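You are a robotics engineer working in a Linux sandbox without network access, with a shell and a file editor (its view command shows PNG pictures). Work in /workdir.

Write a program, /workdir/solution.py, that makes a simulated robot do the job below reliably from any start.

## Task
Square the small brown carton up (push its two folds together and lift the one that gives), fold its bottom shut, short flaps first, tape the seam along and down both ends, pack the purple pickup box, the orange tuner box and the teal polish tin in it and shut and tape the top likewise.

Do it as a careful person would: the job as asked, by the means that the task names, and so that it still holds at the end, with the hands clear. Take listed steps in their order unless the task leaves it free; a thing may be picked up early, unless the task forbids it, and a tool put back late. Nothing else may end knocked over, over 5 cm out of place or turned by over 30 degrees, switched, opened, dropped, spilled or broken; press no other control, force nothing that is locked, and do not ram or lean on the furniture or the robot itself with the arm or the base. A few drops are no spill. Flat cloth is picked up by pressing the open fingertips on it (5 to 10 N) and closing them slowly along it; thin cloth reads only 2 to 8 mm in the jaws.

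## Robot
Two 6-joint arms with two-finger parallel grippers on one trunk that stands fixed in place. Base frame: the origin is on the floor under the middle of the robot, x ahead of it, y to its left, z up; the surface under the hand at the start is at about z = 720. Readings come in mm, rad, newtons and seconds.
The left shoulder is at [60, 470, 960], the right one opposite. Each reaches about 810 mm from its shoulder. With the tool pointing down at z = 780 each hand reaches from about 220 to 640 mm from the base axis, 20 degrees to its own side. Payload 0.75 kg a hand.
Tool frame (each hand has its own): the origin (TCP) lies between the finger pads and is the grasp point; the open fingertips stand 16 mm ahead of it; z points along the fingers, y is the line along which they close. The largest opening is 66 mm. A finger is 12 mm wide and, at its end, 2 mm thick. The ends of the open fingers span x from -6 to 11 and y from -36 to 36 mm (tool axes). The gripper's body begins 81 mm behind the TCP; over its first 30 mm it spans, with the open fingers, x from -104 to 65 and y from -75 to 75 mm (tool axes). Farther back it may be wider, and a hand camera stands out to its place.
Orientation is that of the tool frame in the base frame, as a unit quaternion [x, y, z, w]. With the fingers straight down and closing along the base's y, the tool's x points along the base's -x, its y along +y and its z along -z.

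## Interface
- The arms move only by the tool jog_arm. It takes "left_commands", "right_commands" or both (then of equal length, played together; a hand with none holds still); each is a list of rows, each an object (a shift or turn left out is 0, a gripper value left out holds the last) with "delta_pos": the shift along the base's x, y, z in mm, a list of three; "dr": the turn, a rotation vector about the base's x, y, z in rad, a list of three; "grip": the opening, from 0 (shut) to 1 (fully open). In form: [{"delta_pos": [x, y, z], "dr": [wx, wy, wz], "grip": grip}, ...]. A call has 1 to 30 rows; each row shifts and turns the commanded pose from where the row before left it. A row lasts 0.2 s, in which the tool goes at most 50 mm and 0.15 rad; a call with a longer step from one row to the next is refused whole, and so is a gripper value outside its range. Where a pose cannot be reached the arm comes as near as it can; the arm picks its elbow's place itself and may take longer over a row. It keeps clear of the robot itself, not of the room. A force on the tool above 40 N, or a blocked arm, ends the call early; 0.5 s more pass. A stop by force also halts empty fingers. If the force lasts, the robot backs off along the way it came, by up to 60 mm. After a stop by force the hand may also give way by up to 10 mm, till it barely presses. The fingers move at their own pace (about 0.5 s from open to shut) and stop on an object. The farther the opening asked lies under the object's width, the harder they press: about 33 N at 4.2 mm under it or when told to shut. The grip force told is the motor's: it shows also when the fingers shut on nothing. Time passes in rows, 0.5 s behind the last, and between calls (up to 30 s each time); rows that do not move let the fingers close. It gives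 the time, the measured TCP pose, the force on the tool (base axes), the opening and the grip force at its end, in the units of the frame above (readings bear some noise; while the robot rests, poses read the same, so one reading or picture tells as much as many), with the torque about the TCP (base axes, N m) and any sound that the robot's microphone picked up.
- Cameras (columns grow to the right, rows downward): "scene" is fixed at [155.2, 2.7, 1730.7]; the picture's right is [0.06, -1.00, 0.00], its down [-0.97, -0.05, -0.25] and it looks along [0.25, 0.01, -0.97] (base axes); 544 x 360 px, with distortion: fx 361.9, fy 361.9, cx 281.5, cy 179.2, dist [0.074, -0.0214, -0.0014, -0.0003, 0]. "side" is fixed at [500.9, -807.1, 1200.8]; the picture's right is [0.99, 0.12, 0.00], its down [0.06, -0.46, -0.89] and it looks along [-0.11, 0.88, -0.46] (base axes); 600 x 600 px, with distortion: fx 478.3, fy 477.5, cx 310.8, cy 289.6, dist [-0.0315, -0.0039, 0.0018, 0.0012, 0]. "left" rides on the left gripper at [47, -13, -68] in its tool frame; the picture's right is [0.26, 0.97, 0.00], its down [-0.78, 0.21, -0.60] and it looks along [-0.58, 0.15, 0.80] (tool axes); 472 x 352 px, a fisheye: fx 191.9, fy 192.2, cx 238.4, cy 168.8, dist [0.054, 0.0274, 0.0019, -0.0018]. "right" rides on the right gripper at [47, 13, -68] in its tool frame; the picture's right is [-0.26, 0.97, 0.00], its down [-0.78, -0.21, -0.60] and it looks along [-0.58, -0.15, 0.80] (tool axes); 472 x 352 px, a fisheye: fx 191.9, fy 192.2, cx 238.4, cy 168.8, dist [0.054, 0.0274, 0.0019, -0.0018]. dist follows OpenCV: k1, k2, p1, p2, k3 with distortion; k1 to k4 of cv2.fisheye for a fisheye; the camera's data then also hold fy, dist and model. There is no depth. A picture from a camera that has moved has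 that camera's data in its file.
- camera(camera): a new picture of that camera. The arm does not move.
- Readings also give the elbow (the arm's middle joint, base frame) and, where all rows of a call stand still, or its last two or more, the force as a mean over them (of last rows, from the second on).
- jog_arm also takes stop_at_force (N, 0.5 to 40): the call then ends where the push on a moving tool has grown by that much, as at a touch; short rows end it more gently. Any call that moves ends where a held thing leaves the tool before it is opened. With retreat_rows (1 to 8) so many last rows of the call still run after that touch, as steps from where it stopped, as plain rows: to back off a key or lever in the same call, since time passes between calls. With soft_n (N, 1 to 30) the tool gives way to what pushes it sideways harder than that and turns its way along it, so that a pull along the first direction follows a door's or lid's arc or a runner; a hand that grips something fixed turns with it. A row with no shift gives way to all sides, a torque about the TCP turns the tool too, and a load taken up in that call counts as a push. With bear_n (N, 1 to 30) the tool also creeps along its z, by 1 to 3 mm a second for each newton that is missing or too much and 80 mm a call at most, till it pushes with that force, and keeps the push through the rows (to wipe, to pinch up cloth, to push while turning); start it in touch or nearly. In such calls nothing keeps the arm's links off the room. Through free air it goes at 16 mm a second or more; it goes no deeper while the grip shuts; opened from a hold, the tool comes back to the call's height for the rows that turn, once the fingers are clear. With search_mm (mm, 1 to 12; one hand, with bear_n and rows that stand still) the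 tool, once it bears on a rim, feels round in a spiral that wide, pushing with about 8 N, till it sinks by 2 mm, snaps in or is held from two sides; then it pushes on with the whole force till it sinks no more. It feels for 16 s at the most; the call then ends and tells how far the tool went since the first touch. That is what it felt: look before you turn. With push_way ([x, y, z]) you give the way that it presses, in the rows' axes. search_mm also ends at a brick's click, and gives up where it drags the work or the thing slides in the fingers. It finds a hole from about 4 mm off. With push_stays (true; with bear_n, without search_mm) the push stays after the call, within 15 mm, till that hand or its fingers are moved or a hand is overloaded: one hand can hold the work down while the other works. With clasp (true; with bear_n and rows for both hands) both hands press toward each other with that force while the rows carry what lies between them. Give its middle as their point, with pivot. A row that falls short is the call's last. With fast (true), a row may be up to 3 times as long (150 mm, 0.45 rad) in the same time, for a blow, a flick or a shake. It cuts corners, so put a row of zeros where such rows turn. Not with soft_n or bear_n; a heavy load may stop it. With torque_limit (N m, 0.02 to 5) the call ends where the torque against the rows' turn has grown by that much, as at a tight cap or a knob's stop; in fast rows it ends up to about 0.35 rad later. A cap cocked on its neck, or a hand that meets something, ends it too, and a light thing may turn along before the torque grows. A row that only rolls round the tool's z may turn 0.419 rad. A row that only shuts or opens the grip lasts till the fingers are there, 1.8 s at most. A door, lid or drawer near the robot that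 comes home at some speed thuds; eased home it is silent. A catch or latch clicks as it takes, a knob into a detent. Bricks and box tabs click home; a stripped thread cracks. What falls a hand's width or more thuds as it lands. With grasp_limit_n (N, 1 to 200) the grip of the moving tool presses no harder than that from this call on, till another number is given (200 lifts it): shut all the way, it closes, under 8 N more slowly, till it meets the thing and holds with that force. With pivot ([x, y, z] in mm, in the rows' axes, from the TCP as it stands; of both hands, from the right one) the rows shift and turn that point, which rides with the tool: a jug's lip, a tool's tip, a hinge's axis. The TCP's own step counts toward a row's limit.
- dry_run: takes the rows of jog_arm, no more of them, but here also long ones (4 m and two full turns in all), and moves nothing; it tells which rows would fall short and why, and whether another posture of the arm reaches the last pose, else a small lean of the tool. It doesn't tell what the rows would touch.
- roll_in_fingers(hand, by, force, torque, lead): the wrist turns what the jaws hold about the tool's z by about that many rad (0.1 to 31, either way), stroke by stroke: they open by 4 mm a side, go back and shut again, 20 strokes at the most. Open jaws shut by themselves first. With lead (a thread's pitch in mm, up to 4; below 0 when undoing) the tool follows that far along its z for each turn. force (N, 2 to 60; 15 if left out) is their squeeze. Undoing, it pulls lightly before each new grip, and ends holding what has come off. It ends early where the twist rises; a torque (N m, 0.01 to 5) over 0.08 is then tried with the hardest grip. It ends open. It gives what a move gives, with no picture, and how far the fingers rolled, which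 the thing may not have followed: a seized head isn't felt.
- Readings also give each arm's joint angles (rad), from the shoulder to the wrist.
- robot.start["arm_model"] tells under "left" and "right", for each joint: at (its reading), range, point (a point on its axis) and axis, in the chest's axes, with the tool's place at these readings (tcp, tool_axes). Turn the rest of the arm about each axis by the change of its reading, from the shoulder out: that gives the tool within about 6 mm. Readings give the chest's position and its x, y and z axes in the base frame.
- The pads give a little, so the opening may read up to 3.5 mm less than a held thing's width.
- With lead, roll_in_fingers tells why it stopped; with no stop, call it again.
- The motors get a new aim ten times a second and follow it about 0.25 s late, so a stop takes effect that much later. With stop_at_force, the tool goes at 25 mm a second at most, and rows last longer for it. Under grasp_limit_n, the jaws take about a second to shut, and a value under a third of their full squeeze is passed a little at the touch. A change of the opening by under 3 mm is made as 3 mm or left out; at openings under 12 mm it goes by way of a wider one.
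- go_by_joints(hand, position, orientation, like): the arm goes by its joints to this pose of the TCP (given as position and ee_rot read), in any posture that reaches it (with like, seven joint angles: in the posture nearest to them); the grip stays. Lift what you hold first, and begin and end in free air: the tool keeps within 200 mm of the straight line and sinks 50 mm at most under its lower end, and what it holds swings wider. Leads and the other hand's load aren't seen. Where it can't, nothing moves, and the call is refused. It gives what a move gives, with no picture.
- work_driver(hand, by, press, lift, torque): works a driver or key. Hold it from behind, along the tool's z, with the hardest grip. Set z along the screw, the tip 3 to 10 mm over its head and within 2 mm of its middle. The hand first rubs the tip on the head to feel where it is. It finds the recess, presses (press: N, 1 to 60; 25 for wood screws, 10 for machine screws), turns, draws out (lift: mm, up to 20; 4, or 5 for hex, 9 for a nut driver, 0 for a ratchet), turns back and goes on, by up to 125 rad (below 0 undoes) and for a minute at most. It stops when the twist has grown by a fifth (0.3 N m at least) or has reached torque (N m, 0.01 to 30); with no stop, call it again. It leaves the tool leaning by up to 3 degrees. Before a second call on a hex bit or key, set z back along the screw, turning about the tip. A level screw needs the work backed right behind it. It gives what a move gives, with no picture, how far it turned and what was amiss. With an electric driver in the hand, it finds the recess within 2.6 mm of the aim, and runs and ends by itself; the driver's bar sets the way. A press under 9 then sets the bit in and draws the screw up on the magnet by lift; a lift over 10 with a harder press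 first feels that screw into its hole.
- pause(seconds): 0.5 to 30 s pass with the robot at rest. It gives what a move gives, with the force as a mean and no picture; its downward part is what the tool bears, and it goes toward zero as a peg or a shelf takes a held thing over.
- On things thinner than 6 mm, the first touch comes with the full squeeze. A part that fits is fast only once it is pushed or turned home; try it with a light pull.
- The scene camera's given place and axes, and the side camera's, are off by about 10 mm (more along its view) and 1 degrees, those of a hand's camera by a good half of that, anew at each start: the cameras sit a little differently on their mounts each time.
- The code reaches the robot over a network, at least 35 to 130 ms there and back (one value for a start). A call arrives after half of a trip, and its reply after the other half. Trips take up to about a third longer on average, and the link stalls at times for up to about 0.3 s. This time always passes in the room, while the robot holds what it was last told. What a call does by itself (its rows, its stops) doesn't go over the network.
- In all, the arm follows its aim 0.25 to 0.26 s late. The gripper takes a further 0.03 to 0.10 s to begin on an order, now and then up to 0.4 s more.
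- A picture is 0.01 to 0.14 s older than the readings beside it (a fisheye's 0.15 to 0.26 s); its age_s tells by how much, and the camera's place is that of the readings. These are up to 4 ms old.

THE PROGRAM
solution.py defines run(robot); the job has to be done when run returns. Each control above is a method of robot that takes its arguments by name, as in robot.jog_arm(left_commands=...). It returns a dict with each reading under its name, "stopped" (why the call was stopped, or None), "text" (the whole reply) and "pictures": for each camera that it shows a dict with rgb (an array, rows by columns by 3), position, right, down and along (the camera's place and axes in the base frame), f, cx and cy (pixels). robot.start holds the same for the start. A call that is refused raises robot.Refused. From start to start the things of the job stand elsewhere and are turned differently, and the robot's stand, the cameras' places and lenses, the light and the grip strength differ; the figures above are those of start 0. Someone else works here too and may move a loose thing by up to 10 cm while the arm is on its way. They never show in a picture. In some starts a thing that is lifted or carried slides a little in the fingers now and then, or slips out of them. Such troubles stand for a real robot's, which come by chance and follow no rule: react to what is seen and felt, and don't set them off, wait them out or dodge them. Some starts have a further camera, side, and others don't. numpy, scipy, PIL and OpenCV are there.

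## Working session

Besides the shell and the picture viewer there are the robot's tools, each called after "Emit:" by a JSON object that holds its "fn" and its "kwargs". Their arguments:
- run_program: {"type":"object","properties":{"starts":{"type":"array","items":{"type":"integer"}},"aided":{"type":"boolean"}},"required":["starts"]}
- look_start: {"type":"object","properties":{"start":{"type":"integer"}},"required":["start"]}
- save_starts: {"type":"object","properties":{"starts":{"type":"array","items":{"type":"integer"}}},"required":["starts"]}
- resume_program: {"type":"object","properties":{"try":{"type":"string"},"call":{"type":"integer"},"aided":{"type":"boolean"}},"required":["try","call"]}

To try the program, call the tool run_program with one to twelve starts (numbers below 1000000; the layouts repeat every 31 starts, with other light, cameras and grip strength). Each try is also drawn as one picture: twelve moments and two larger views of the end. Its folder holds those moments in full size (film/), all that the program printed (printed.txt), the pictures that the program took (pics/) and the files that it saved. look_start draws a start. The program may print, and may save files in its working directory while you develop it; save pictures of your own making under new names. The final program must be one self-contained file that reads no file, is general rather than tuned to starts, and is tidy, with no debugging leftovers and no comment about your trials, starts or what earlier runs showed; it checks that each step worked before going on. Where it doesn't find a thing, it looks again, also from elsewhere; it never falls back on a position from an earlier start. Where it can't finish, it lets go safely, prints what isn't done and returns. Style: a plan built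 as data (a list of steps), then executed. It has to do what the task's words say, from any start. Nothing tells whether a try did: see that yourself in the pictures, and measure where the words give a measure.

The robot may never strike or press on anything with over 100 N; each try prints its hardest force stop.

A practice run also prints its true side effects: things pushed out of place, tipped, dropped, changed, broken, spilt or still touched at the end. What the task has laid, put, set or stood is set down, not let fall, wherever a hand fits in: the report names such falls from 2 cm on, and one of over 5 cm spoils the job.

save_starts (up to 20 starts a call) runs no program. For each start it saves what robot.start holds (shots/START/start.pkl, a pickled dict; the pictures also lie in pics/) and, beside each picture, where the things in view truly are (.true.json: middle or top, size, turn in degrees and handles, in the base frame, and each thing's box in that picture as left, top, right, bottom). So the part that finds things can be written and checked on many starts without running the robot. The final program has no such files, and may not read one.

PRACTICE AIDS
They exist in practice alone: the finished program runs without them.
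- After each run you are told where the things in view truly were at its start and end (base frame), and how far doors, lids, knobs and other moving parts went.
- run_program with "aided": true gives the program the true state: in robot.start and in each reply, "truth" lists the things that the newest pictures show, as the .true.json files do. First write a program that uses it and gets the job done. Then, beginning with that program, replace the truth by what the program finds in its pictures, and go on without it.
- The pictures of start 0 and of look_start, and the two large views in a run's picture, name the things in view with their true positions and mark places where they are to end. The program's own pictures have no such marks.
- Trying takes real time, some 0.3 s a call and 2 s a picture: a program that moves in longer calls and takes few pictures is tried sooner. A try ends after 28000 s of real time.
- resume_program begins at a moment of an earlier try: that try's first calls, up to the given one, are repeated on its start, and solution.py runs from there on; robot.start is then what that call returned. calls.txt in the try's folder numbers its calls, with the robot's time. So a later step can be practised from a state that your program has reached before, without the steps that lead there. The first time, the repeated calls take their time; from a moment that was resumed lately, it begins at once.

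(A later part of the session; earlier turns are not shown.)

```bash
cd /workdir; cat src/a_geometry.py src/b_arm.py
```

```text
import re
from copy import copy
from dataclasses import dataclass, replace
from itertools import product

import cv2
import numpy as np
from scipy.spatial.transform import Rotation

# ---------------------------------------------------------------------------------------------------------------------
# Geometry. Lengths are in mm, forces in N, and angles in degrees except those of joints.
# ---------------------------------------------------------------------------------------------------------------------
X, Y, Z = np.eye(3)
TABLE = 720.0


def vec(*values):
    return np.array(values, float)


def norm(v):
    return np.linalg.norm(v, axis=-1)


def unit(v):
    return v / (norm(v)[..., None] + 1e-12)


def sind(angle):
    return np.sin(np.radians(angle))


def cosd(angle):
    return np.cos(np.radians(angle))


def wrap(angle, full=360.0):
    return (angle + full / 2) % full - full / 2


def heading(angle):
    return vec(cosd(angle), sind(angle), 0)


def azimuth(v):
    return np.degrees(np.arctan2(v[1], v[0]))


def at_height(p, z):
    return vec(p[0], p[1], z)


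def rotation(v):
    """The matrix of a rotation vector in degrees."""
    return cv2.Rodrigues(np.radians(np.asarray(v, float)))[0]


def turn(axis, angle):
    return rotation(unit(axis) * angle)


def turn_between(a, b):
    """The rotation vector, in degrees, that takes the axes a to the axes b."""
    return Rotation.from_matrix(b @ a.T).as_rotvec(degrees=True)


def aim(toward, tilt, roll=0):
    """Tool axes that point down, tilted toward an azimuth and then rolled about the fingers."""
    return turn(Z, toward) @ turn(Y, 180 - tilt) @ turn(Z, roll)


CORNERS = np.array(list(product((-1, 1), repeat=3)), float)
BOX_FACES = [[0, 1, 3, 2], [4, 5, 7, 6], [0, 1, 5, 4], [2, 3, 7, 6], [0, 2, 6, 4], [1, 3, 7, 5]]
BOX_EDGES = [(i, j) for i in range(8) for j in range(i) if i ^ j in (1, 2, 4)]


@dataclass
class Box:
    middle: np.ndarray
    axes: np.ndarray
    size: np.ndarray

    def corners(self):
        return self.middle + CORNERS * self.size / 2 @ self.axes.T

    def distance(self, points):
        """From the surface to the points; below zero inside."""
        d = np.abs((points - self.middle) @ self.axes) - self.size / 2
        return norm(np.maximum(d, 0)) + np.minimum(d.max(axis=-1), 0)


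# ---------------------------------------------------------------------------------------------------------------------
# The arms: kinematics, bulk and motion. Poses are true ones; the joints' zero errors are taken out on the way in and out.
# ---------------------------------------------------------------------------------------------------------------------
UPPER_ARM, FOREARM, WRIST, ELBOW_SET = 305.9, 300.0, 199.8, 0.1965
LOWEST, HIGHEST = vec(-3.0, -1.76, 0.09, -3.0, -1.78, -3.0), vec(3.0, 1.168, 3.05, 3.0, 2.145, 3.0)
STIFFNESS = vec(75, 265, 227, 40, 120, 11) * 1000
FRICTION = np.radians([0.2, 0.73, 0.5, 0.2, 0.2, 0.2])
JAWS = 66.0
TIP, TIP_LOW, TIP_HIGH = vec(2.5, 0, 16), vec(9, 0, 16), vec(-4, 0, 16)
PLATE = Box(vec(-60, 0, 777), np.eye(3), vec(480, 1300, 114))


class Trouble(Exception):
    """A step went wrong in a way that a fresh attempt may mend."""


@dataclass
class Pose:
    """A pose of the tool, with the opening in mm and the force that it is to exert at a point of the tool."""
    p: np.ndarray
    R: np.ndarray
    gap: float = None
    force: np.ndarray = (0, 0, 0)
    contact: np.ndarray = (0, 0, 0)

    @classmethod
    def touching(cls, point, R, contact=TIP, gap=None, force=(0, 0, 0)):
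        return cls(point - R @ contact, R, gap, force, contact)

    def __add__(self, shift):
        return replace(self, p=self.p + shift)

    def back(self, distance):
        return self + -self.R[:, 2] * distance

    def point(self, local=None):
        return self.p + self.R @ (self.contact if local is None else local)

    def toward(self, other, share):
        """The pose so far along the straight way of the other's point of contact."""
        a, b = self.point(other.contact), other.point()
        return Pose.touching(a + (b - a) * share, rotation(turn_between(self.R, other.R) * share) @ self.R, other.contact,
                             other.gap, np.multiply(self.force, 1 - share) + np.multiply(other.force, share))

    def turned(self, axis, angle, about):
        return replace(self, p=about + turn(axis, angle) @ (self.p - about), R=turn(axis, angle) @ self.R)


def in_step(paths, speed, spin):
    """Each hand's poses row by row, so that all reach their next pose together. The first pose is where it stands."""
    rows = {hand: path[:1] for hand, path in paths.items()}
    for i in range(1, max(map(len, paths.values()))):
        legs = {hand: (rows[hand][-1], path[min(i, len(path) - 1)]) for hand, path in paths.items()}
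        seconds = max(max(norm(b.p - a.p) / speed, norm(turn_between(a.R, b.R)) / spin,
                          norm(np.subtract(b.force, a.force)) * 2 / speed) for a, b in legs.values())
        count = max(1, int(np.ceil(seconds / 0.2 - 0.01)))
        for hand, (a, b) in legs.items():
            rows[hand] += [a.toward(b, share) for share in np.arange(1, count + 1) / count]
    return rows


def spin(axis, angles):
    """Matrices of turns, in radians, about the y axis (1) or the z axis (2)."""
    i, j = (axis + 1) % 3, (axis + 2) % 3
    m = np.zeros(np.shape(angles) + (3, 3))
    m[..., axis, axis], m[..., i, i], m[..., j, j] = 1, np.cos(angles), np.cos(angles)
    m[..., j, i], m[..., i, j] = np.sin(angles), -np.sin(angles)
    return m


def gripper_parts(gap, side):
    """Corner points, in the tool's axes, of the fingers, the rail, the two cameras and the motor."""
    def block(xs, ys, zs):
        return list(product(xs, ys, zs))

    fingers = [sum((block((2.5 - w, 2.5 + w), (s * gap / 2, s * (gap / 2 + t)), [z])
                    for z, w, t in ((16, 6.5, 2), (-17, 17, 12), (-50, 28, 22), (-81, 28, 30))), []) for s in (1, -1)]
    mount = [(x, y, z) for x, z in ((-101, -96), (-63, -113), (-111, -117), (-73, -140), (-30, -140)) for y in (-22, 22)]
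    return [np.array(part, float) for part in (
        *fingers, block((-35, 35), (-75, -25, 25, 75), (-81, -111)), mount,
        block((29, 65), (-13 * side - 18, -13 * side + 18), (-50, -86)), block((-32, 32), (-35, 35), (-125, -170)))]


class Hand:
    holds = held = source = None

    def __init__(self, name):
        self.name, self.side = name, 1 if name == 'left' else -1
        self.shoulder = vec(60, 470 * self.side, 960)
        self.zero_error, self.mount_error, self.bias, self.sag = np.zeros(6), np.zeros(6), np.zeros(3), np.zeros(3)
        self.reading = self.at = self.joints = self.force = self.gap = None
        self.goal = self.sent = self.aim = self.lag = None

    def read(self, reply):
        def value(key):
            return np.array(reply[f'{self.name}_{key}'], float)

        self.reading = Pose(value('position'), Rotation.from_quat(value('ee_rot')).as_matrix())
        self.joints = value('joint angles')[[0, 1, 3, 4, 5, 6]] + self.zero_error
        self.force, self.gap = value('ft_force'), float(value('opening'))
        true, told = self.pose(self.joints), self.pose(self.joints - self.zero_error)
        self.at = Pose(self.reading.p + true.p - told.p - self.bias, true.R @ told.R.T @ self.reading.R)

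    def halt(self, sent=None):
        """Go on from where the hand stands, after a move that did not run to its end."""
        self.goal, self.sent, self.aim, self.lag = self.at, sent or self.reading, self.joints, np.zeros(6)

    @property
    def miss(self):
        """How far the point of contact lies from where it was sent."""
        return self.at.point(self.goal.contact) - self.goal.point()

    @property
    def load(self):
        return self.held.boxes() if self.held else []

    def carrying(self, held):
        """A stand-in for planning: this hand with a thing in it, given in the tool's axes."""
        hand = copy(self)
        hand.held = held
        return hand

    def learn(self, error):
        """Take the readings to be off by so much more, as a touch or a look has shown."""
        self.bias, self.at, self.goal = self.bias + error, self.at + -error, self.goal + -error

    def links(self, q):
        """Elbow, wrist, TCP and the axes of forearm, wrist and tool at the joint angles."""
        base = spin(2, -self.side * q[..., 0])
        elbow = self.shoulder + (base @ spin(1, q[..., 1] + ELBOW_SET))[..., 2] * UPPER_ARM
        forearm = base @ spin(1, q[..., 1] + q[..., 2])
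        wrist, rolled = elbow + forearm[..., 2] * FOREARM, forearm @ spin(2, -self.side * q[..., 3])
        tool = rolled @ spin(1, q[..., 4]) @ spin(2, -self.side * q[..., 5])
        return elbow, wrist, wrist + tool[..., 2] * WRIST, forearm, rolled, tool

    def pose(self, q):
        links = self.links(q)
        return Pose(links[2], links[5])

    def solve(self, places, axes, flipped):
        """Joint angles for a run of poses, with the wrist bent one way or the other, and the reach left over in mm."""
        w = places - axes[..., 2] * WRIST - self.shoulder
        toward, span = np.arctan2(w[:, 1], w[:, 0]), norm(w)
        bend = np.arccos(np.clip((span ** 2 - UPPER_ARM ** 2 - FOREARM ** 2) / (2 * UPPER_ARM * FOREARM), -1, 0.995))
        lift = np.arctan2(norm(w[:, :2]), w[:, 2]) - np.arctan2(FOREARM * np.sin(bend), UPPER_ARM + FOREARM * np.cos(bend))
        m = (spin(2, toward) @ spin(1, lift + bend)).transpose(0, 2, 1) @ axes
        s = -1 if flipped else 1
        q = np.column_stack([-self.side * toward, lift - ELBOW_SET, bend + ELBOW_SET,
                             -self.side * np.arctan2(s * m[:, 1, 2], s * m[:, 0, 2]),
                             s * np.arccos(np.clip(m[:, 2, 2], -1, 1)),
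                             -self.side * np.arctan2(s * m[:, 2, 1], -s * m[:, 2, 0])])
        return np.unwrap(q, axis=0), 600 - span

    def joints_near(self, pose, near):
        options = [self.solve(pose.p[None], pose.R[None], flipped)[0][0] for flipped in (False, True)]
        return min((near + wrap(q - near, 2 * np.pi) for q in options), key=lambda q: np.abs(q - near).sum())

    def track(self, poses, flipped):
        """The joint angles along the poses, and the least room that they leave to a joint's end or a wild swing."""
        q, spare = self.solve(np.array([pose.p for pose in poses]), np.array([pose.R for pose in poses]), flipped)
        told = q - self.zero_error
        jump = np.abs(np.diff(q, axis=0, prepend=q[:1])).max()
        return q, min((told - LOWEST).min(), (HIGHEST - told).min(), spare.min() / 100, 0.7 - jump)

    def bulk(self, q, gap=JAWS):
        """Points on the gripper, its load and the forearm for each row of joint angles, and how thick each is."""
        elbow, wrist, tcp, _, _, tool = self.links(q)
        local = np.concatenate(gripper_parts(gap, self.side) + [box.corners() for box in self.load])
        arm = [wrist + (elbow - wrist) * share for share in np.linspace(0, 1, 6)]
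        points = np.concatenate([tcp[:, None] + local @ tool.transpose(0, 2, 1), np.stack(arm, 1)], 1)
        return points, np.r_[np.zeros(len(local)), np.full(6, 42)]

    def clearance(self, q, boxes, gap=JAWS):
        """How near the arm comes to any of the boxes, for each row of joint angles."""
        points, thick = self.bulk(q, gap)
        return np.min([(box.distance(points) - thick).min(1) for box in [PLATE, *boxes]], axis=0)

    def boxes(self, q=None):
        """The gripper, its load and the forearm as obstacles for the other arm."""
        elbow, wrist, tcp, forearm, _, tool = self.links(self.joints if q is None else q)
        parts = [Box((part.max(0) + part.min(0)) / 2, np.eye(3), np.ptp(part, axis=0))
                 for part in gripper_parts(20 if self.held else JAWS, self.side)]
        return [Box(tcp + tool @ box.middle, tool @ box.axes, box.size) for box in parts + self.load] + [
            Box((elbow + wrist) / 2, forearm, vec(80, 80, FOREARM + 80))]

    def give(self, q, goal):
        """How far the soft joints yield to the goal's force and to the weight of the load."""
        elbow, wrist, _, forearm, rolled, tool = self.links(q)
        axes = [-self.side * Z, forearm[:, 1], forearm[:, 1], -self.side * forearm[:, 2], rolled[:, 1], -self.side * tool[:, 2]]
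        pivots = np.array([self.shoulder, self.shoulder, elbow, wrist, wrist, wrist])
        moments = np.cross(goal.point() - pivots, goal.force)
        if self.held:
            moments += np.cross(goal.point(self.held.middle) - pivots, Z * self.held.weight)
        return (moments * axes).sum(1) / STIFFNESS

    def commands(self, goals):
        """What to ask for so that the arm passes through the goals with their forces, despite softness and friction."""
        q, asked = self.joints, []
        for goal in goals:
            q = self.joints_near(goal + (self.bias + self.sag), q)
            aim = q + self.give(q, goal)
            self.goal, self.aim, self.lag = goal, aim, np.clip(self.lag + 8 * (aim - self.aim), -FRICTION, FRICTION)
            asked.append(replace(self.pose(aim + self.lag - self.zero_error), gap=goal.gap))
        return asked


class Rig:
    """Both arms. Moves take a dict from a hand to a pose or a list of poses."""

    def __init__(self, robot):
        self.robot, self.left, self.right = robot, Hand('left'), Hand('right')
        self.hands, self.reply, self.sounds = (self.left, self.right), robot.start, ''
        for hand in self.hands:
            hand.read(robot.start)
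            hand.halt()

    def other(self, hand):
        return self.right if hand is self.left else self.left

    def call(self, name, **arguments):
        reply = getattr(self.robot, name)(**arguments)
        if 'left_position' in reply:
            self.reply = reply
            for hand in self.hands:
                hand.read(reply)
        self.sounds += ' '.join(re.findall(r'heard: (.*)', reply['text']))
        return reply

    def wait(self, seconds):
        self.call('pause', seconds=seconds)

    def send(self, commands, **options):
        """Play commanded poses, a row each. True if a touch that was asked for ended the move."""
        rows = in_step({hand: [hand.sent, *poses] for hand, poses in commands.items()}, 245, 42)
        for first in range(0, len(rows[next(iter(rows))]) - 1, 30):
            parts = {hand: poses[first:first + 31] for hand, poses in rows.items()}
            reply = self.call('jog_arm', **options, **{f'{hand.name}_commands': [
                {'delta_pos': (b.p - a.p).tolist(), 'dr': np.radians(turn_between(a.R, b.R)).tolist(),
                 **({} if b.gap is None else {'grip': float(np.clip(b.gap / JAWS, 0, 1))})}
                for a, b in zip(part, part[1:])] for hand, part in parts.items()})
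            short = re.search(r'out of reach[^\n]*?row (\d+)', reply['text'])
            touched = re.search(r'row (\d+).*as was asked', reply['stopped'] or '')
            brushed = re.search(r'row (\d+) \((\w+) hand.*left the tool', reply['stopped'] or '')
            if brushed and not getattr(self, brushed[2]).holds:
                for hand in parts:
                    hand.sent = hand.reading
                return self.send({hand: poses[first + int(brushed[1]):] for hand, poses in rows.items()}, **options)
            for hand, part in parts.items():
                if touched:
                    a, b = part[int(touched[1]) - 1:][:2]
                    way = unit(b.p - a.p)
                    hand.halt(Pose(a.p + way * ((hand.reading.p - a.p) @ way), b.R))
                elif reply['stopped'] or f'{hand.name} hand out of reach' in reply['text']:
                    hand.halt()
                elif short:
                    hand.halt(part[int(short[1])])
                else:
                    hand.sent = part[-1]
            if touched:
                return True
            if reply['stopped'] or short:
                raise Trouble(reply['stopped'] or 'a pose was out of reach')
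        return False

    def move(self, goals, speed=150, spin=35, **options):
        paths = {hand: [hand.goal, *(poses if isinstance(poses, list) else [poses])] for hand, poses in goals.items()}
        return self.send({hand: hand.commands(rows[1:]) for hand, rows in in_step(paths, speed, spin).items()}, **options)

    def shift(self, shifts, **options):
        return self.move({hand: replace(hand.goal + by, gap=None, force=(0, 0, 0)) for hand, by in shifts.items()}, **options)

    def grip(self, gaps, **options):
        self.send({hand: [replace(hand.sent, gap=gap)] for hand, gap in gaps.items()}, **options)

    def let_go(self, hand, gap):
        hand.holds = hand.held = None
        self.grip({hand: gap})

    def settle(self, goals, within=2.0, rounds=2, **options):
        """Move, then take up the sag that the readings show."""
        self.move(goals, **options)
        for _ in range(rounds):
            off = {hand: replace(hand.goal, gap=None) for hand in goals if norm(hand.miss) > within}
            if not off:
                break
            for hand in off:
                hand.sag = np.clip(hand.sag - hand.miss, -30, 30)
            self.move(off)

    def release(self, *hands):
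        """Stop pushing, and stay where the hands are."""
        for hand in hands:
            hand.sag = np.zeros(3)
        self.move({hand: hand.at for hand in hands}, speed=60)

    def touch(self, hand, way, expected, beyond=12, force=3):
        """Feel along the way for something that should lie so far ahead. A stop well short of it is only friction."""
        start = hand.at.p
        for _ in range(3):
            self.shift({hand: way * 2.5}, speed=12)
            if not self.shift({hand: way * (expected + beyond - (hand.at.p - start) @ way)}, speed=12, stop_at_force=force):
                return False
            if (hand.at.p - start) @ way > expected - 8:
                break
            force += 1.5
        return True

    def feel(self, hand, pose, way=-Z):
        """Move on till the hand touches as it would in the pose, and learn from that where it is."""
        if not self.touch(hand, way, (pose.p - hand.at.p) @ way):
            raise Trouble(f'the {hand.name} hand does not touch where it should')
        hand.learn(way * ((hand.at.p - pose.p) @ way))

    def routes(self, hand, goal, boxes):
        """Ways by the joints to the goal's joint angles, with the shoulder drawn back more or less, the best first."""
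        boxes, found = [*boxes, *self.other(hand).boxes(), Box(vec(500, 0, TABLE - 50), np.eye(3), vec(2e3, 3e3, 100))], []
        for lifts in product((0, 0.14, 0.3, 0.5), repeat=2):
            stops = [q - vec(0, lift, 0, 0, 0, 0) for q, lift in zip((hand.joints, goal), lifts)]
            legs = [np.linspace(a, b, int(np.abs(b - a).max() / 0.09) + 2)
                    for a, b in zip([hand.joints, *stops], [*stops, goal])]
            room = hand.clearance(np.concatenate(legs), boxes)
            gone = np.cumsum(np.abs(np.diff(np.concatenate(legs), axis=0, prepend=[hand.joints])).max(1))
            wanted = np.minimum(np.minimum(room[0] - 4 + gone * 60, room[-1] - 4 + (gone[-1] - gone) * 60), 40)
            flips = stops[0][4] * stops[1][4] < 0
            fault = max(0, (wanted - room).max(), flips * (70 - hand.clearance(legs[1], boxes).min()) / 2)
            found.append((fault + 4 * sum(lifts), fault, flips, legs))
        return [route[1:] for route in sorted(found, key=lambda route: route[0])]

    def swing(self, hand, goal, boxes, gap=None, speed=220):
        """Go through free air to the goal's joint angles."""
        hand.learn(-hand.bias)
        hand.sag, hand.goal = np.zeros(3), hand.at
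        for fault, flips, legs in self.routes(hand, goal, boxes)[:6]:
            if fault > 28:
                break
            out, across, back = [[replace(hand.pose(q), gap=gap) for q in leg[1:]] for leg in legs]
            if not flips:
                self.move({hand: out + across + back}, speed, 40)
                return
            self.move({hand: out}, speed, 40)
            told = legs[1][-1] - hand.zero_error
            try:
                reply = self.call('go_by_joints', hand=hand.name, position=hand.pose(told).p.tolist(),
                                  orientation=Rotation.from_matrix(hand.pose(told).R).as_quat().tolist(),
                                  like=np.insert(told, 2, 0).tolist())
            except self.robot.Refused:
                continue
            hand.halt(None if reply['stopped'] else hand.pose(told))
            if reply['stopped']:
                raise Trouble(reply['stopped'])
            self.move({hand: back}, speed, 40)
            return
        raise Trouble(f'the {hand.name} arm finds no free way')
```

```bash
cd /workdir; cat src/d_things.py src/f_job.py src/y_plan.py
```

```text
# ---------------------------------------------------------------------------------------------------------------------
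# The things of the job
# ---------------------------------------------------------------------------------------------------------------------
LONG, SHORT, FLAP, CARD = 210.0, 140.0, 70.0, 3.5
LONG_HINGE, SHORT_HINGE = 50.5, 47.0
TOP, BOTTOM = 0, 1
FRONT, RIGHT, BACK, LEFT = range(4)


@dataclass
class Thing:
    middle: np.ndarray
    axes: np.ndarray
    spread, weight = (10, 10, 3), 1.0

    @property
    def yaw(self):
        return azimuth(self.axes[:, 0])

    def moved(self, by):
        """Shifted by the first two values and turned about the upright by the third."""
        return replace(self, middle=self.middle + at_height(by, 0), axes=turn(Z, by[2]) @ self.axes)

    def placed(self, place, yaw):
        return self.moved([*(place - self.middle)[:2], yaw - self.yaw])

    def point(self, *local):
        return self.middle + self.axes @ vec(*local)

    def within(self, pose):
        """The thing in the axes of a tool at the pose."""
        return replace(self, middle=pose.R.T @ (self.middle - pose.p), axes=pose.R.T @ self.axes)

    def carried(self, pose):
        return replace(self, middle=pose.point(self.middle), axes=pose.R @ self.axes)

    def holding(self, grip, moved):
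        """The hand's pose that brings the thing, held at the grip, to where the moved one is."""
        turned = moved.axes @ self.axes.T
        return Pose(moved.middle + turned @ (grip.p - self.middle), turned @ grip.R)


@dataclass
class Block(Thing):
    """A box of goods, whose top has a white strip along one side, or the board that the goods lie on."""
    size: np.ndarray
    colour: str

    def boxes(self):
        return [Box(self.middle, self.axes, self.size)]

    def paint(self):
        length, width, _ = self.size
        if self.colour == 'any':
            return [('any', slab(0, 0, length, width))]
        return [(self.colour, slab(0, -width / 8, length, width * 3 / 4)), ('white', slab(0, width * 3 / 8, length, width / 4))]

    def outline(self, eye):
        outline = Outline.of_box(self.boxes()[0])
        if self.colour != 'any':
            strip = [self.point(*self.size * (end, 0.25, 0.5)) for end in (-0.5, 0.5)]
            outline.edges = np.concatenate([outline.edges, [strip]])
        return outline


@dataclass
class Tin(Block):
    def paint(self):
        return [('grey', disc(0, 0, self.size[0] / 2))]

    def outline(self, eye):
        outline = Outline.of_drum(self.middle, self.axes, self.size[0] / 2, self.size[2], eye)
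        lid = [self.point(21 * cosd(angle), 21 * sind(angle), self.size[2] / 2) for angle in range(0, 361, 24)]
        outline.edges = np.concatenate([outline.edges, list(zip(lid, lid[1:]))])
        return outline


@dataclass
class Gun(Thing):
    """The tape gun. Its first axis runs from the handle to the roller, its third along the roller."""
    size, weight = vec(307, 125, 58), 4.5
    ROLL, HANDLE, ROLLER, GRIP = vec(38.4, 8.4, 0), vec(-84, -18, 0), vec(142.5, -51, 0), vec(-46, -18, -8)

    def moved(self, by):
        """Six values shift it and turn it about the grip, in its own axes."""
        if len(by) == 3:
            return super().moved(by)
        axes = self.axes @ rotation(by[3:])
        return Gun(self.point(*self.GRIP + by[:3]) - axes @ self.GRIP, axes)

    def boxes(self):
        return [Box(self.point(*middle), self.axes, vec(*size)) for middle, size in (
            (self.HANDLE, (140, 24, 36)), (self.ROLL, (110, 110, 58)), ((125, -40, 0), (60, 46, 58)))]

    def bodies(self):
        """The corners of the convex parts that are strongly coloured: handle, roll, and the roller with the tape to it."""
        rims = np.array([heading(angle) + Z * side for angle, side in product(range(0, 360, 20), (-1, 1))])
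        parts = (self.HANDLE + CORNERS * (63, 9, 15), self.ROLL + rims * (53, 53, 22.5),
                 np.concatenate([self.ROLLER + rims * (11, 11, 22.5), self.ROLL + rims[:2] * (0, 0, 22.5)]))
        return [self.middle + part @ self.axes.T for part in parts]

    def paint(self):
        return [('red', slab(*self.HANDLE[:2], 130, 26)), ('red', disc(*self.ROLL[:2], 36))]

    def outline(self, eye):
        hub = Outline.of_drum(self.point(*self.ROLL + 23.5 * Z), self.axes, 36.6, 0, eye)
        return (Outline.of_drum(self.point(*self.ROLL), self.axes, 54, 47, eye) + Outline(hub.edges[:16], hub.faces[:0])
                + Outline.of_drum(self.point(*self.ROLLER), self.axes, 12, 49, eye)
                + Outline.of_rounded(Box(self.point(*self.HANDLE), self.axes, vec(127, 18, 30)), eye))


@dataclass
class Carton(Thing):
    """Its axes run along the front wall, from front to back and to the bottom end. Shear is the angle at its folds.

    Bends holds how far the flaps are folded in: by end (top, bottom) and by wall (front, right, back, left)."""
    shear: float
    bends: np.ndarray

    @property
    def slant(self):
        return self.axes @ vec(cosd(self.shear), sind(self.shear), 0)

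    @property
    def upper_end(self):
        return BOTTOM if self.axes[2, 2] > 0 else TOP

    @property
    def lying(self):
        return self.axes[2, 1] > 0.7

    @property
    def flat(self):
        return self.shear < 10

    @property
    def spread(self):
        return Thing.spread + (() if self.flat else (6,) if self.lying else (5, 8, 8, 8, 8))

    def moved(self, by):
        """Five further values change the shear and the bends of the upper flaps. A lying front wall stays put."""
        carton = super().moved(by)
        if len(by) > 3:
            fold, carton.shear, carton.bends = carton.at(-1, -1), self.shear + by[3], self.bends.copy()
            carton.bends[self.upper_end, :len(by) - 4] += by[4:]
            if self.lying:
                carton.middle = carton.middle + fold - carton.at(-1, -1)
        return carton

    def at(self, along, across, height=0):
        """A point by its shares of the half length and half width, and by mm toward the bottom end."""
        return self.middle + self.axes[:, 0] * along * LONG / 2 + self.slant * across * SHORT / 2 + self.axes[:, 2] * height

    def faces(self):
        """The four walls, then the flaps of the top and the bottom; the first side of a flap is its hinge."""
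        corners, down = [self.at(*c) for c in ((-1, -1), (1, -1), (1, 1), (-1, 1))], self.axes[:, 2]
        walls, flaps = [], {-1: [], 1: []}
        for k in range(4):
            along = unit(corners[(k + 1) % 4] - corners[k])
            out = np.cross(along, down)
            a, b = corners[k] + (out - along) * CARD / 2, corners[(k + 1) % 4] + (out + along) * CARD / 2
            half = down * (SHORT_HINGE if k % 2 else LONG_HINGE)
            walls.append([a - half, b - half, b + half, a + half])
            for end, bend in zip((-1, 1), self.bends[:, k]):
                leaf = FLAP * (down * end * cosd(bend) - out * sind(bend))
                c, d = a + along * 4 + half * end, b - along * 4 + half * end
                flaps[end].append([c, d, d + leaf, c + leaf])
        return np.array(walls + flaps[-1] + flaps[1])

    def hinge(self, wall, end=None):
        """The middle of a flap's hinge, at the upper end unless another is named, and the way out through its wall."""
        faces = self.faces()
        a, b, _, c = faces[wall]
        return faces[4 + 4 * (self.upper_end if end is None else end) + wall, :2].mean(0), unit(np.cross(b - a, c - a))

    def sheared(self, shear):
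        return self.moved([0, 0, 0, shear - self.shear])

    def bent(self, *bends):
        return self.moved([0, 0, 0, 0, *(bends - self.bends[self.upper_end])])

    def boxes(self):
        return [Box(f.mean(0), np.column_stack([unit(f[1] - f[0]), unit(f[3] - f[0]), unit(np.cross(f[1] - f[0], f[3] - f[0]))]),
                    vec(norm(f[1] - f[0]), norm(f[3] - f[0]), 2 * CARD)) for f in self.faces()]

    def paint(self):
        return [('card', slab(0, 0, LONG + SHORT, 2 * (LONG_HINGE + FLAP)))]

    def outline(self, eye):
        faces = self.faces()
        edges = np.stack([faces, np.roll(faces, -1, 1)], 2)
        creased, loose = self.bends.ravel() > 15, np.repeat(self.bends[:, [FRONT, BACK]].min(1) < 82, 4)
        return Outline(np.concatenate([edges[:4, 1], edges[4:, 1:][loose].reshape(-1, 2, 3), edges[4:, 0][creased]]), faces)


def flat_carton():
    return Carton(vec(0, 0, TABLE + 6), np.column_stack([X, Z, -Y]), 2.0, np.zeros((2, 4)))


def standing_carton(x, y, yaw, upper_end):
    up = 1 if upper_end == BOTTOM else -1
    bends = np.zeros((2, 4)) if upper_end == BOTTOM else np.array([[0.0] * 4, [90.0] * 4])
    return Carton(vec(x, y, TABLE + LONG_HINGE + (FLAP if upper_end == BOTTOM else CARD / 2)),
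                  np.column_stack([heading(yaw), heading(yaw + 90) * up, Z * up]), 90.0, bends)


def order_board():
    return Block(vec(0, 0, TABLE + 4.5), np.eye(3), vec(150, 290, 9), 'any')


def goods():
    def on_board(kind, size, colour):
        return kind(vec(0, 0, TABLE + 9 + size[2] / 2), np.eye(3), vec(*size), colour)

    return {'purple box': on_board(Block, (100, 55, 40), 'purple'), 'orange box': on_board(Block, (95, 50, 45), 'orange'),
            'tin': on_board(Tin, (52, 52, 50), 'grey')}


def outline_of(things, eye):
    outlines = [thing.outline(eye) for thing in things]
    return sum(outlines[1:], outlines[0])


# ---------------------------------------------------------------------------------------------------------------------
# What is known of the bench, and the moves and looks that all steps share
# ---------------------------------------------------------------------------------------------------------------------
PARK = (285, 552, 1090, 20, 10, 0)
LOOKOUTS = [(450, 200, 920, -80, 50, 160), (280, -30, 940, 10, 25, -5), (330, 100, 970, -30, 20, 0),
            (420, 220, 920, -125, 35, -35), (270, -30, 930, 20, 50, -130), (260, 290, 920, -80, 30, -25)]


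def posture(hand, row):
    """Joint angles for a row of x, y, z, azimuth, tilt and roll of the left hand; mirrored for the right one."""
    x, y, z, toward, tilt, roll = row
    return hand.track([Pose(vec(x, y * hand.side, z), aim(toward * hand.side, tilt, roll * hand.side))], False)[0][0]


def lack(have, ample):
    """A cost that is 0 where there is ample room and 1 where there is none."""
    return max(0.0, 1 - have / ample) ** 2


def strain(hand, poses, boxes):
    """The cost of following the poses past the boxes, and the joint angles to begin with."""
    options, steps = [], in_step({hand: poses}, 200, 50)[hand]
    hardest = int(np.argmax([norm(pose.force) for pose in steps]))
    for flipped in (False, True):
        q, room = hand.track(steps, flipped)
        cost = lack(room, 0.2) + 0.02 * (flipped != (hand.joints[4] < 0))
        if cost < 30:
            stretch = norm(hand.pose(q[hardest] + hand.give(q[hardest], steps[hardest])).p - hand.pose(q[hardest]).p)
            cost += lack(64 - stretch, 16) + lack(hand.clearance(q, boxes, max(pose.gap or 0 for pose in poses)).min(), 25)
        options.append((cost, q[0]))
    return min(options, key=lambda option: option[0])


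def room_for(thing, boxes):
    """How far the thing keeps off the boxes, seen from above."""
    corners = np.array([box.corners() for box in thing.boxes()])[:, BOX_EDGES]
    points = corners[:, :, :1] + (corners[:, :, 1:] - corners[:, :, :1]) * np.linspace(0, 1, 5)[:, None]
    return min(replace(box, size=box.size + Z * 400).distance(points).min() for box in boxes)


def descend(cost, values, steps):
    """Values near the given ones at which the cost is low, by trying ever shorter steps along each of them."""
    values = np.array(values, float)
    best = cost(values)
    for size in (1, 0.5, 0.25):
        for _ in range(6):
            tries = [values + step * size for step in np.concatenate([np.diag(steps), -np.diag(steps)])]
            costs = [cost(attempt) for attempt in tries]
            if min(costs) >= best:
                break
            best, values = min(costs), tries[int(np.argmin(costs))]
    return best, values


def minimise(cost, *ranges):
    """The least cost and its values, from the best few points of a grid."""
    starts = sorted(product(*ranges), key=cost)[:3]
    return min((descend(cost, start, [(r[1] - r[0]) / 2 for r in ranges]) for start in starts), key=lambda found: found[0])


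class Job(Rig):
    def __init__(self, robot):
        super().__init__(robot)
        self.errors = {name: np.zeros(6) for name in ('scene', 'side') if name in robot.start['pictures']}
        self.things, self.leaflet = {}, []

    @property
    def carton(self):
        return self.things['carton']

    def obstacles(self, *but):
        return self.leaflet + [box for name, thing in self.things.items() if name not in but for box in thing.boxes()]

    def views(self, *hands, fixed=None):
        """New pictures from the hands' cameras and from those that stand still."""
        if hands:
            self.wait(0.5)
        return [view_of(self.call('camera', camera=name)['pictures'][name], name, self.hands, self.errors.get(name))
                for name in [*(self.errors if fixed is None else fixed), *(hand.name for hand in hands)]]

    def park(self, *hands):
        for hand in hands or self.hands:
            if np.abs(posture(hand, PARK) - hand.joints).max() > 0.15:
                self.swing(hand, posture(hand, PARK), self.obstacles(), JAWS)

    def reach(self, hand, poses, *touched):
        """Go to the first pose in a posture from which the hand can follow the rest."""
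        cost, q = strain(hand, poses, self.obstacles(*touched))
        if cost > 2.5:
            raise Trouble(f'the {hand.name} hand has no room for its next move')
        self.swing(hand, q, self.obstacles(), poses[0].gap)

    def grasp(self, hand, what, least, most, force=200):
        self.grip({hand: 0}, grasp_limit_n=force)
        if not least < hand.gap < most:
            raise Trouble(f'the {what} is not between the fingers')
        hand.holds = what

    def effort(self, paths, *touched):
        boxes = self.obstacles(*touched)
        return sum(strain(hand, poses, boxes)[0] for hand, poses in paths.items())

    def both(self, pairs):
        """Paths for the two hands from pairs of poses."""
        return {hand: list(poses) for hand, poses in zip(self.hands, zip(*pairs))}

    def look(self, name, views, guesses=(), radius=0, angle=0):
        """Bring a thing's place up to date, searching so far round the guesses. False if it is not seen there."""
        guesses = list(guesses or [self.things[name]])
        others = [other for key, other in self.things.items() if key not in (name, 'board')]
        if radius:
            afar, yaws = [view for view in views if not view.hand], np.arange(-angle, angle + 1, 3)
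            peaks = sorted((peak for guess in guesses for peak in sweep(guess, afar, radius, yaws)), key=lambda peak: -peak[0])
            guesses = guesses[:1] + [guess for _, guess in peaks[:5]]
        (found,), result = max((refine([guess], views, guess.spread, others=others) for guess in guesses),
                               key=lambda found: found[1].score)
        seen = result.match > (0.4 if name == 'carton' else 0.3) and result.count > 12
        if seen:
            self.things[name] = found
        self.noted(name, found, result)
        return seen

    def see(self, name, *guesses):
        """Find a thing again, with the hands out of the way."""
        self.park()
        views = self.views()
        if not any(self.look(name, views, guesses, radius, angle) for radius, angle in ((39, 15), (126, 36))):
            raise Trouble(f'the {name} is not where or as it should be')
        return self.things[name]

    def check(self, name, *hands):
        """A last look at a thing from the hands that are about to touch it."""
        before = self.things[name]
        if not self.look(name, self.views(*hands)) or norm(self.things[name].middle - before.middle) > 20:
            raise Trouble(f'the {name} has moved')
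        return self.things[name]

    def noted(self, *what):
        pass

    def find(self, name, thing, around, radius):
        """Look for a thing that lies flat: from above, and failing that from the side and with the hands."""
        def all_views():
            yield from self.views()
            for hand, row in product(self.hands, LOOKOUTS[1:3]):
                self.park(self.other(hand))
                self.swing(hand, posture(hand, row), self.obstacles(), JAWS)
                yield from self.views(hand, fixed=())

        for view in all_views():
            if self.spot_in(view, name, thing, around, radius):
                return
        raise Trouble(f'the {name} is not to be seen')

    def find_again(self, name):
        """Find a box, the tin or the gun near its last place, on the board or beside it."""
        self.park()
        self.find(name, self.things[name], self.things[name].middle, 170)
        thing, (board,) = self.things[name], self.things['board'].boxes()
        if name in goods():
            raised = board.distance(at_height(thing.middle, board.middle[2])) < 0
            self.things[name] = replace(thing, middle=at_height(thing.middle, TABLE + raised * board.size[2] + thing.size[2] / 2))
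        self.park()
        self.look(name, self.views())
        return self.things[name]

    def spot_in(self, view, name, thing, around, radius):
        usable = view.usable.copy()
        for box in self.obstacles(name, 'board', *(goods() if name == 'board' else ())):
            view.leave_out(box.corners(), 0)
        found, view.usable = spot(thing, view, around, radius), usable
        if found:
            self.things[name] = found
        return bool(found)


def survey(job):
    """Find all things, and learn from them where the cameras and the fingertips truly are."""
    job.things.clear()
    job.park()
    fixed = job.views()
    job.leaflet = find_leaflet(fixed[0])
    wanted = [('carton', flat_carton(), vec(400, -150, 0), 280), ('board', order_board(), vec(420, 200, 0), 280),
              *((name, thing, vec(420, 200, 0), 330) for name, thing in goods().items()),
              ('gun', Gun(vec(0, 0, TABLE + 29), np.eye(3)), vec(400, -480, 0), 240)]
    for name, *search in wanted:
        if not job.spot_in(fixed[0], name, *search):
            job.find(name, *search)
            job.park()
    views = list(fixed)
    for hand in job.hands:
        for row in LOOKOUTS:
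            job.swing(hand, posture(hand, row), job.obstacles(), JAWS)
            views += job.views(hand, fixed=())
        job.park(hand)
    marks = ['carton', 'board', 'purple box', 'orange box']
    fitted, offs = calibrate([job.things[name] for name in marks], views, job.hands)
    if fixed[0] not in offs or min(sum(view.hand is hand for view in offs) for hand in job.hands) < 4:
        raise Trouble('the pictures do not agree with each other')
    job.errors = {view.name: offs[view] for view in fixed if view in offs}
    job.things.update(zip(marks, fitted))
    views = job.views()
    for name, *search in wanted:
        if name not in marks or not job.look(name, views):
            if not job.spot_in(views[0], name, *search):
                job.find(name, *search)
            job.look(name, views)
    job.gun_home = job.things['gun']


# ---------------------------------------------------------------------------------------------------------------------
# The plan
# ---------------------------------------------------------------------------------------------------------------------
ATTEMPTS = 4
PLAN = [
    ('look round and calibrate', survey),
    ('square the carton up', square_up),
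    ('stand it on end', stand_up),
    ('fold the short bottom flaps', fold_short_flaps),
    ('fold the long bottom flaps', fold_long_flaps),
    ('tape the bottom', tape),
    ('turn the carton over', turn_over),
    ('pack the purple box', pack, 'purple box'),
    ('pack the orange box', pack, 'orange box'),
    ('pack the tin', pack, 'tin'),
    ('fold the short top flaps', fold_short_flaps),
    ('fold the long top flaps', fold_long_flaps),
    ('tape the top', tape),
]


def let_go_safely(job):
    """Put down what the hands hold, and draw them back the way their fingers point."""
    job.release(*job.hands)
    for hand in sorted(job.hands, key=lambda hand: bool(hand.held)):
        name = hand.holds
        if hand.held and hand.gap < 10:
            job.things[name] = hand.held.carried(hand.at)
            job.let_go(hand, JAWS)
        elif name == 'gun' and hand.held:
            job.shift({hand: Z * max(0, job.carton.middle[2] + 110 - hand.at.point(hand.held.point(*Gun.ROLLER))[2])}, speed=60)
            put_gun_back(job)
        elif hand.held:
            high = max(hand.at.p[2], TABLE + 255)
            job.move({hand: [replace(pose, p=at_height(pose.p, high)) for pose in (hand.at, hand.source)]}, speed=100)
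            set_down(job, hand, name, hand.source, JAWS)
        elif name:
            job.let_go(hand, 52)
        if hand.at.p[2] < TABLE + 300:
            job.move({hand: [hand.goal.back(60), hand.goal.back(60) + Z * 50]}, speed=60)
        job.park(hand)


def attempt(job, what, do, *arguments):
    """Do a step, and after any trouble look afresh and try again. False if it cannot be done."""
    for number in range(ATTEMPTS):
        try:
            if number and 'carton' in job.things:
                job.see('carton')
            do(job, *arguments)
            return True
        except (Trouble, job.robot.Refused) as trouble:
            print(f'{what}: {trouble}')
            job.noted_trouble(trouble)
        for _ in range(3):
            try:
                let_go_safely(job)
                break
            except (Trouble, job.robot.Refused) as trouble:
                print(f'letting go: {trouble}')
    return False
```

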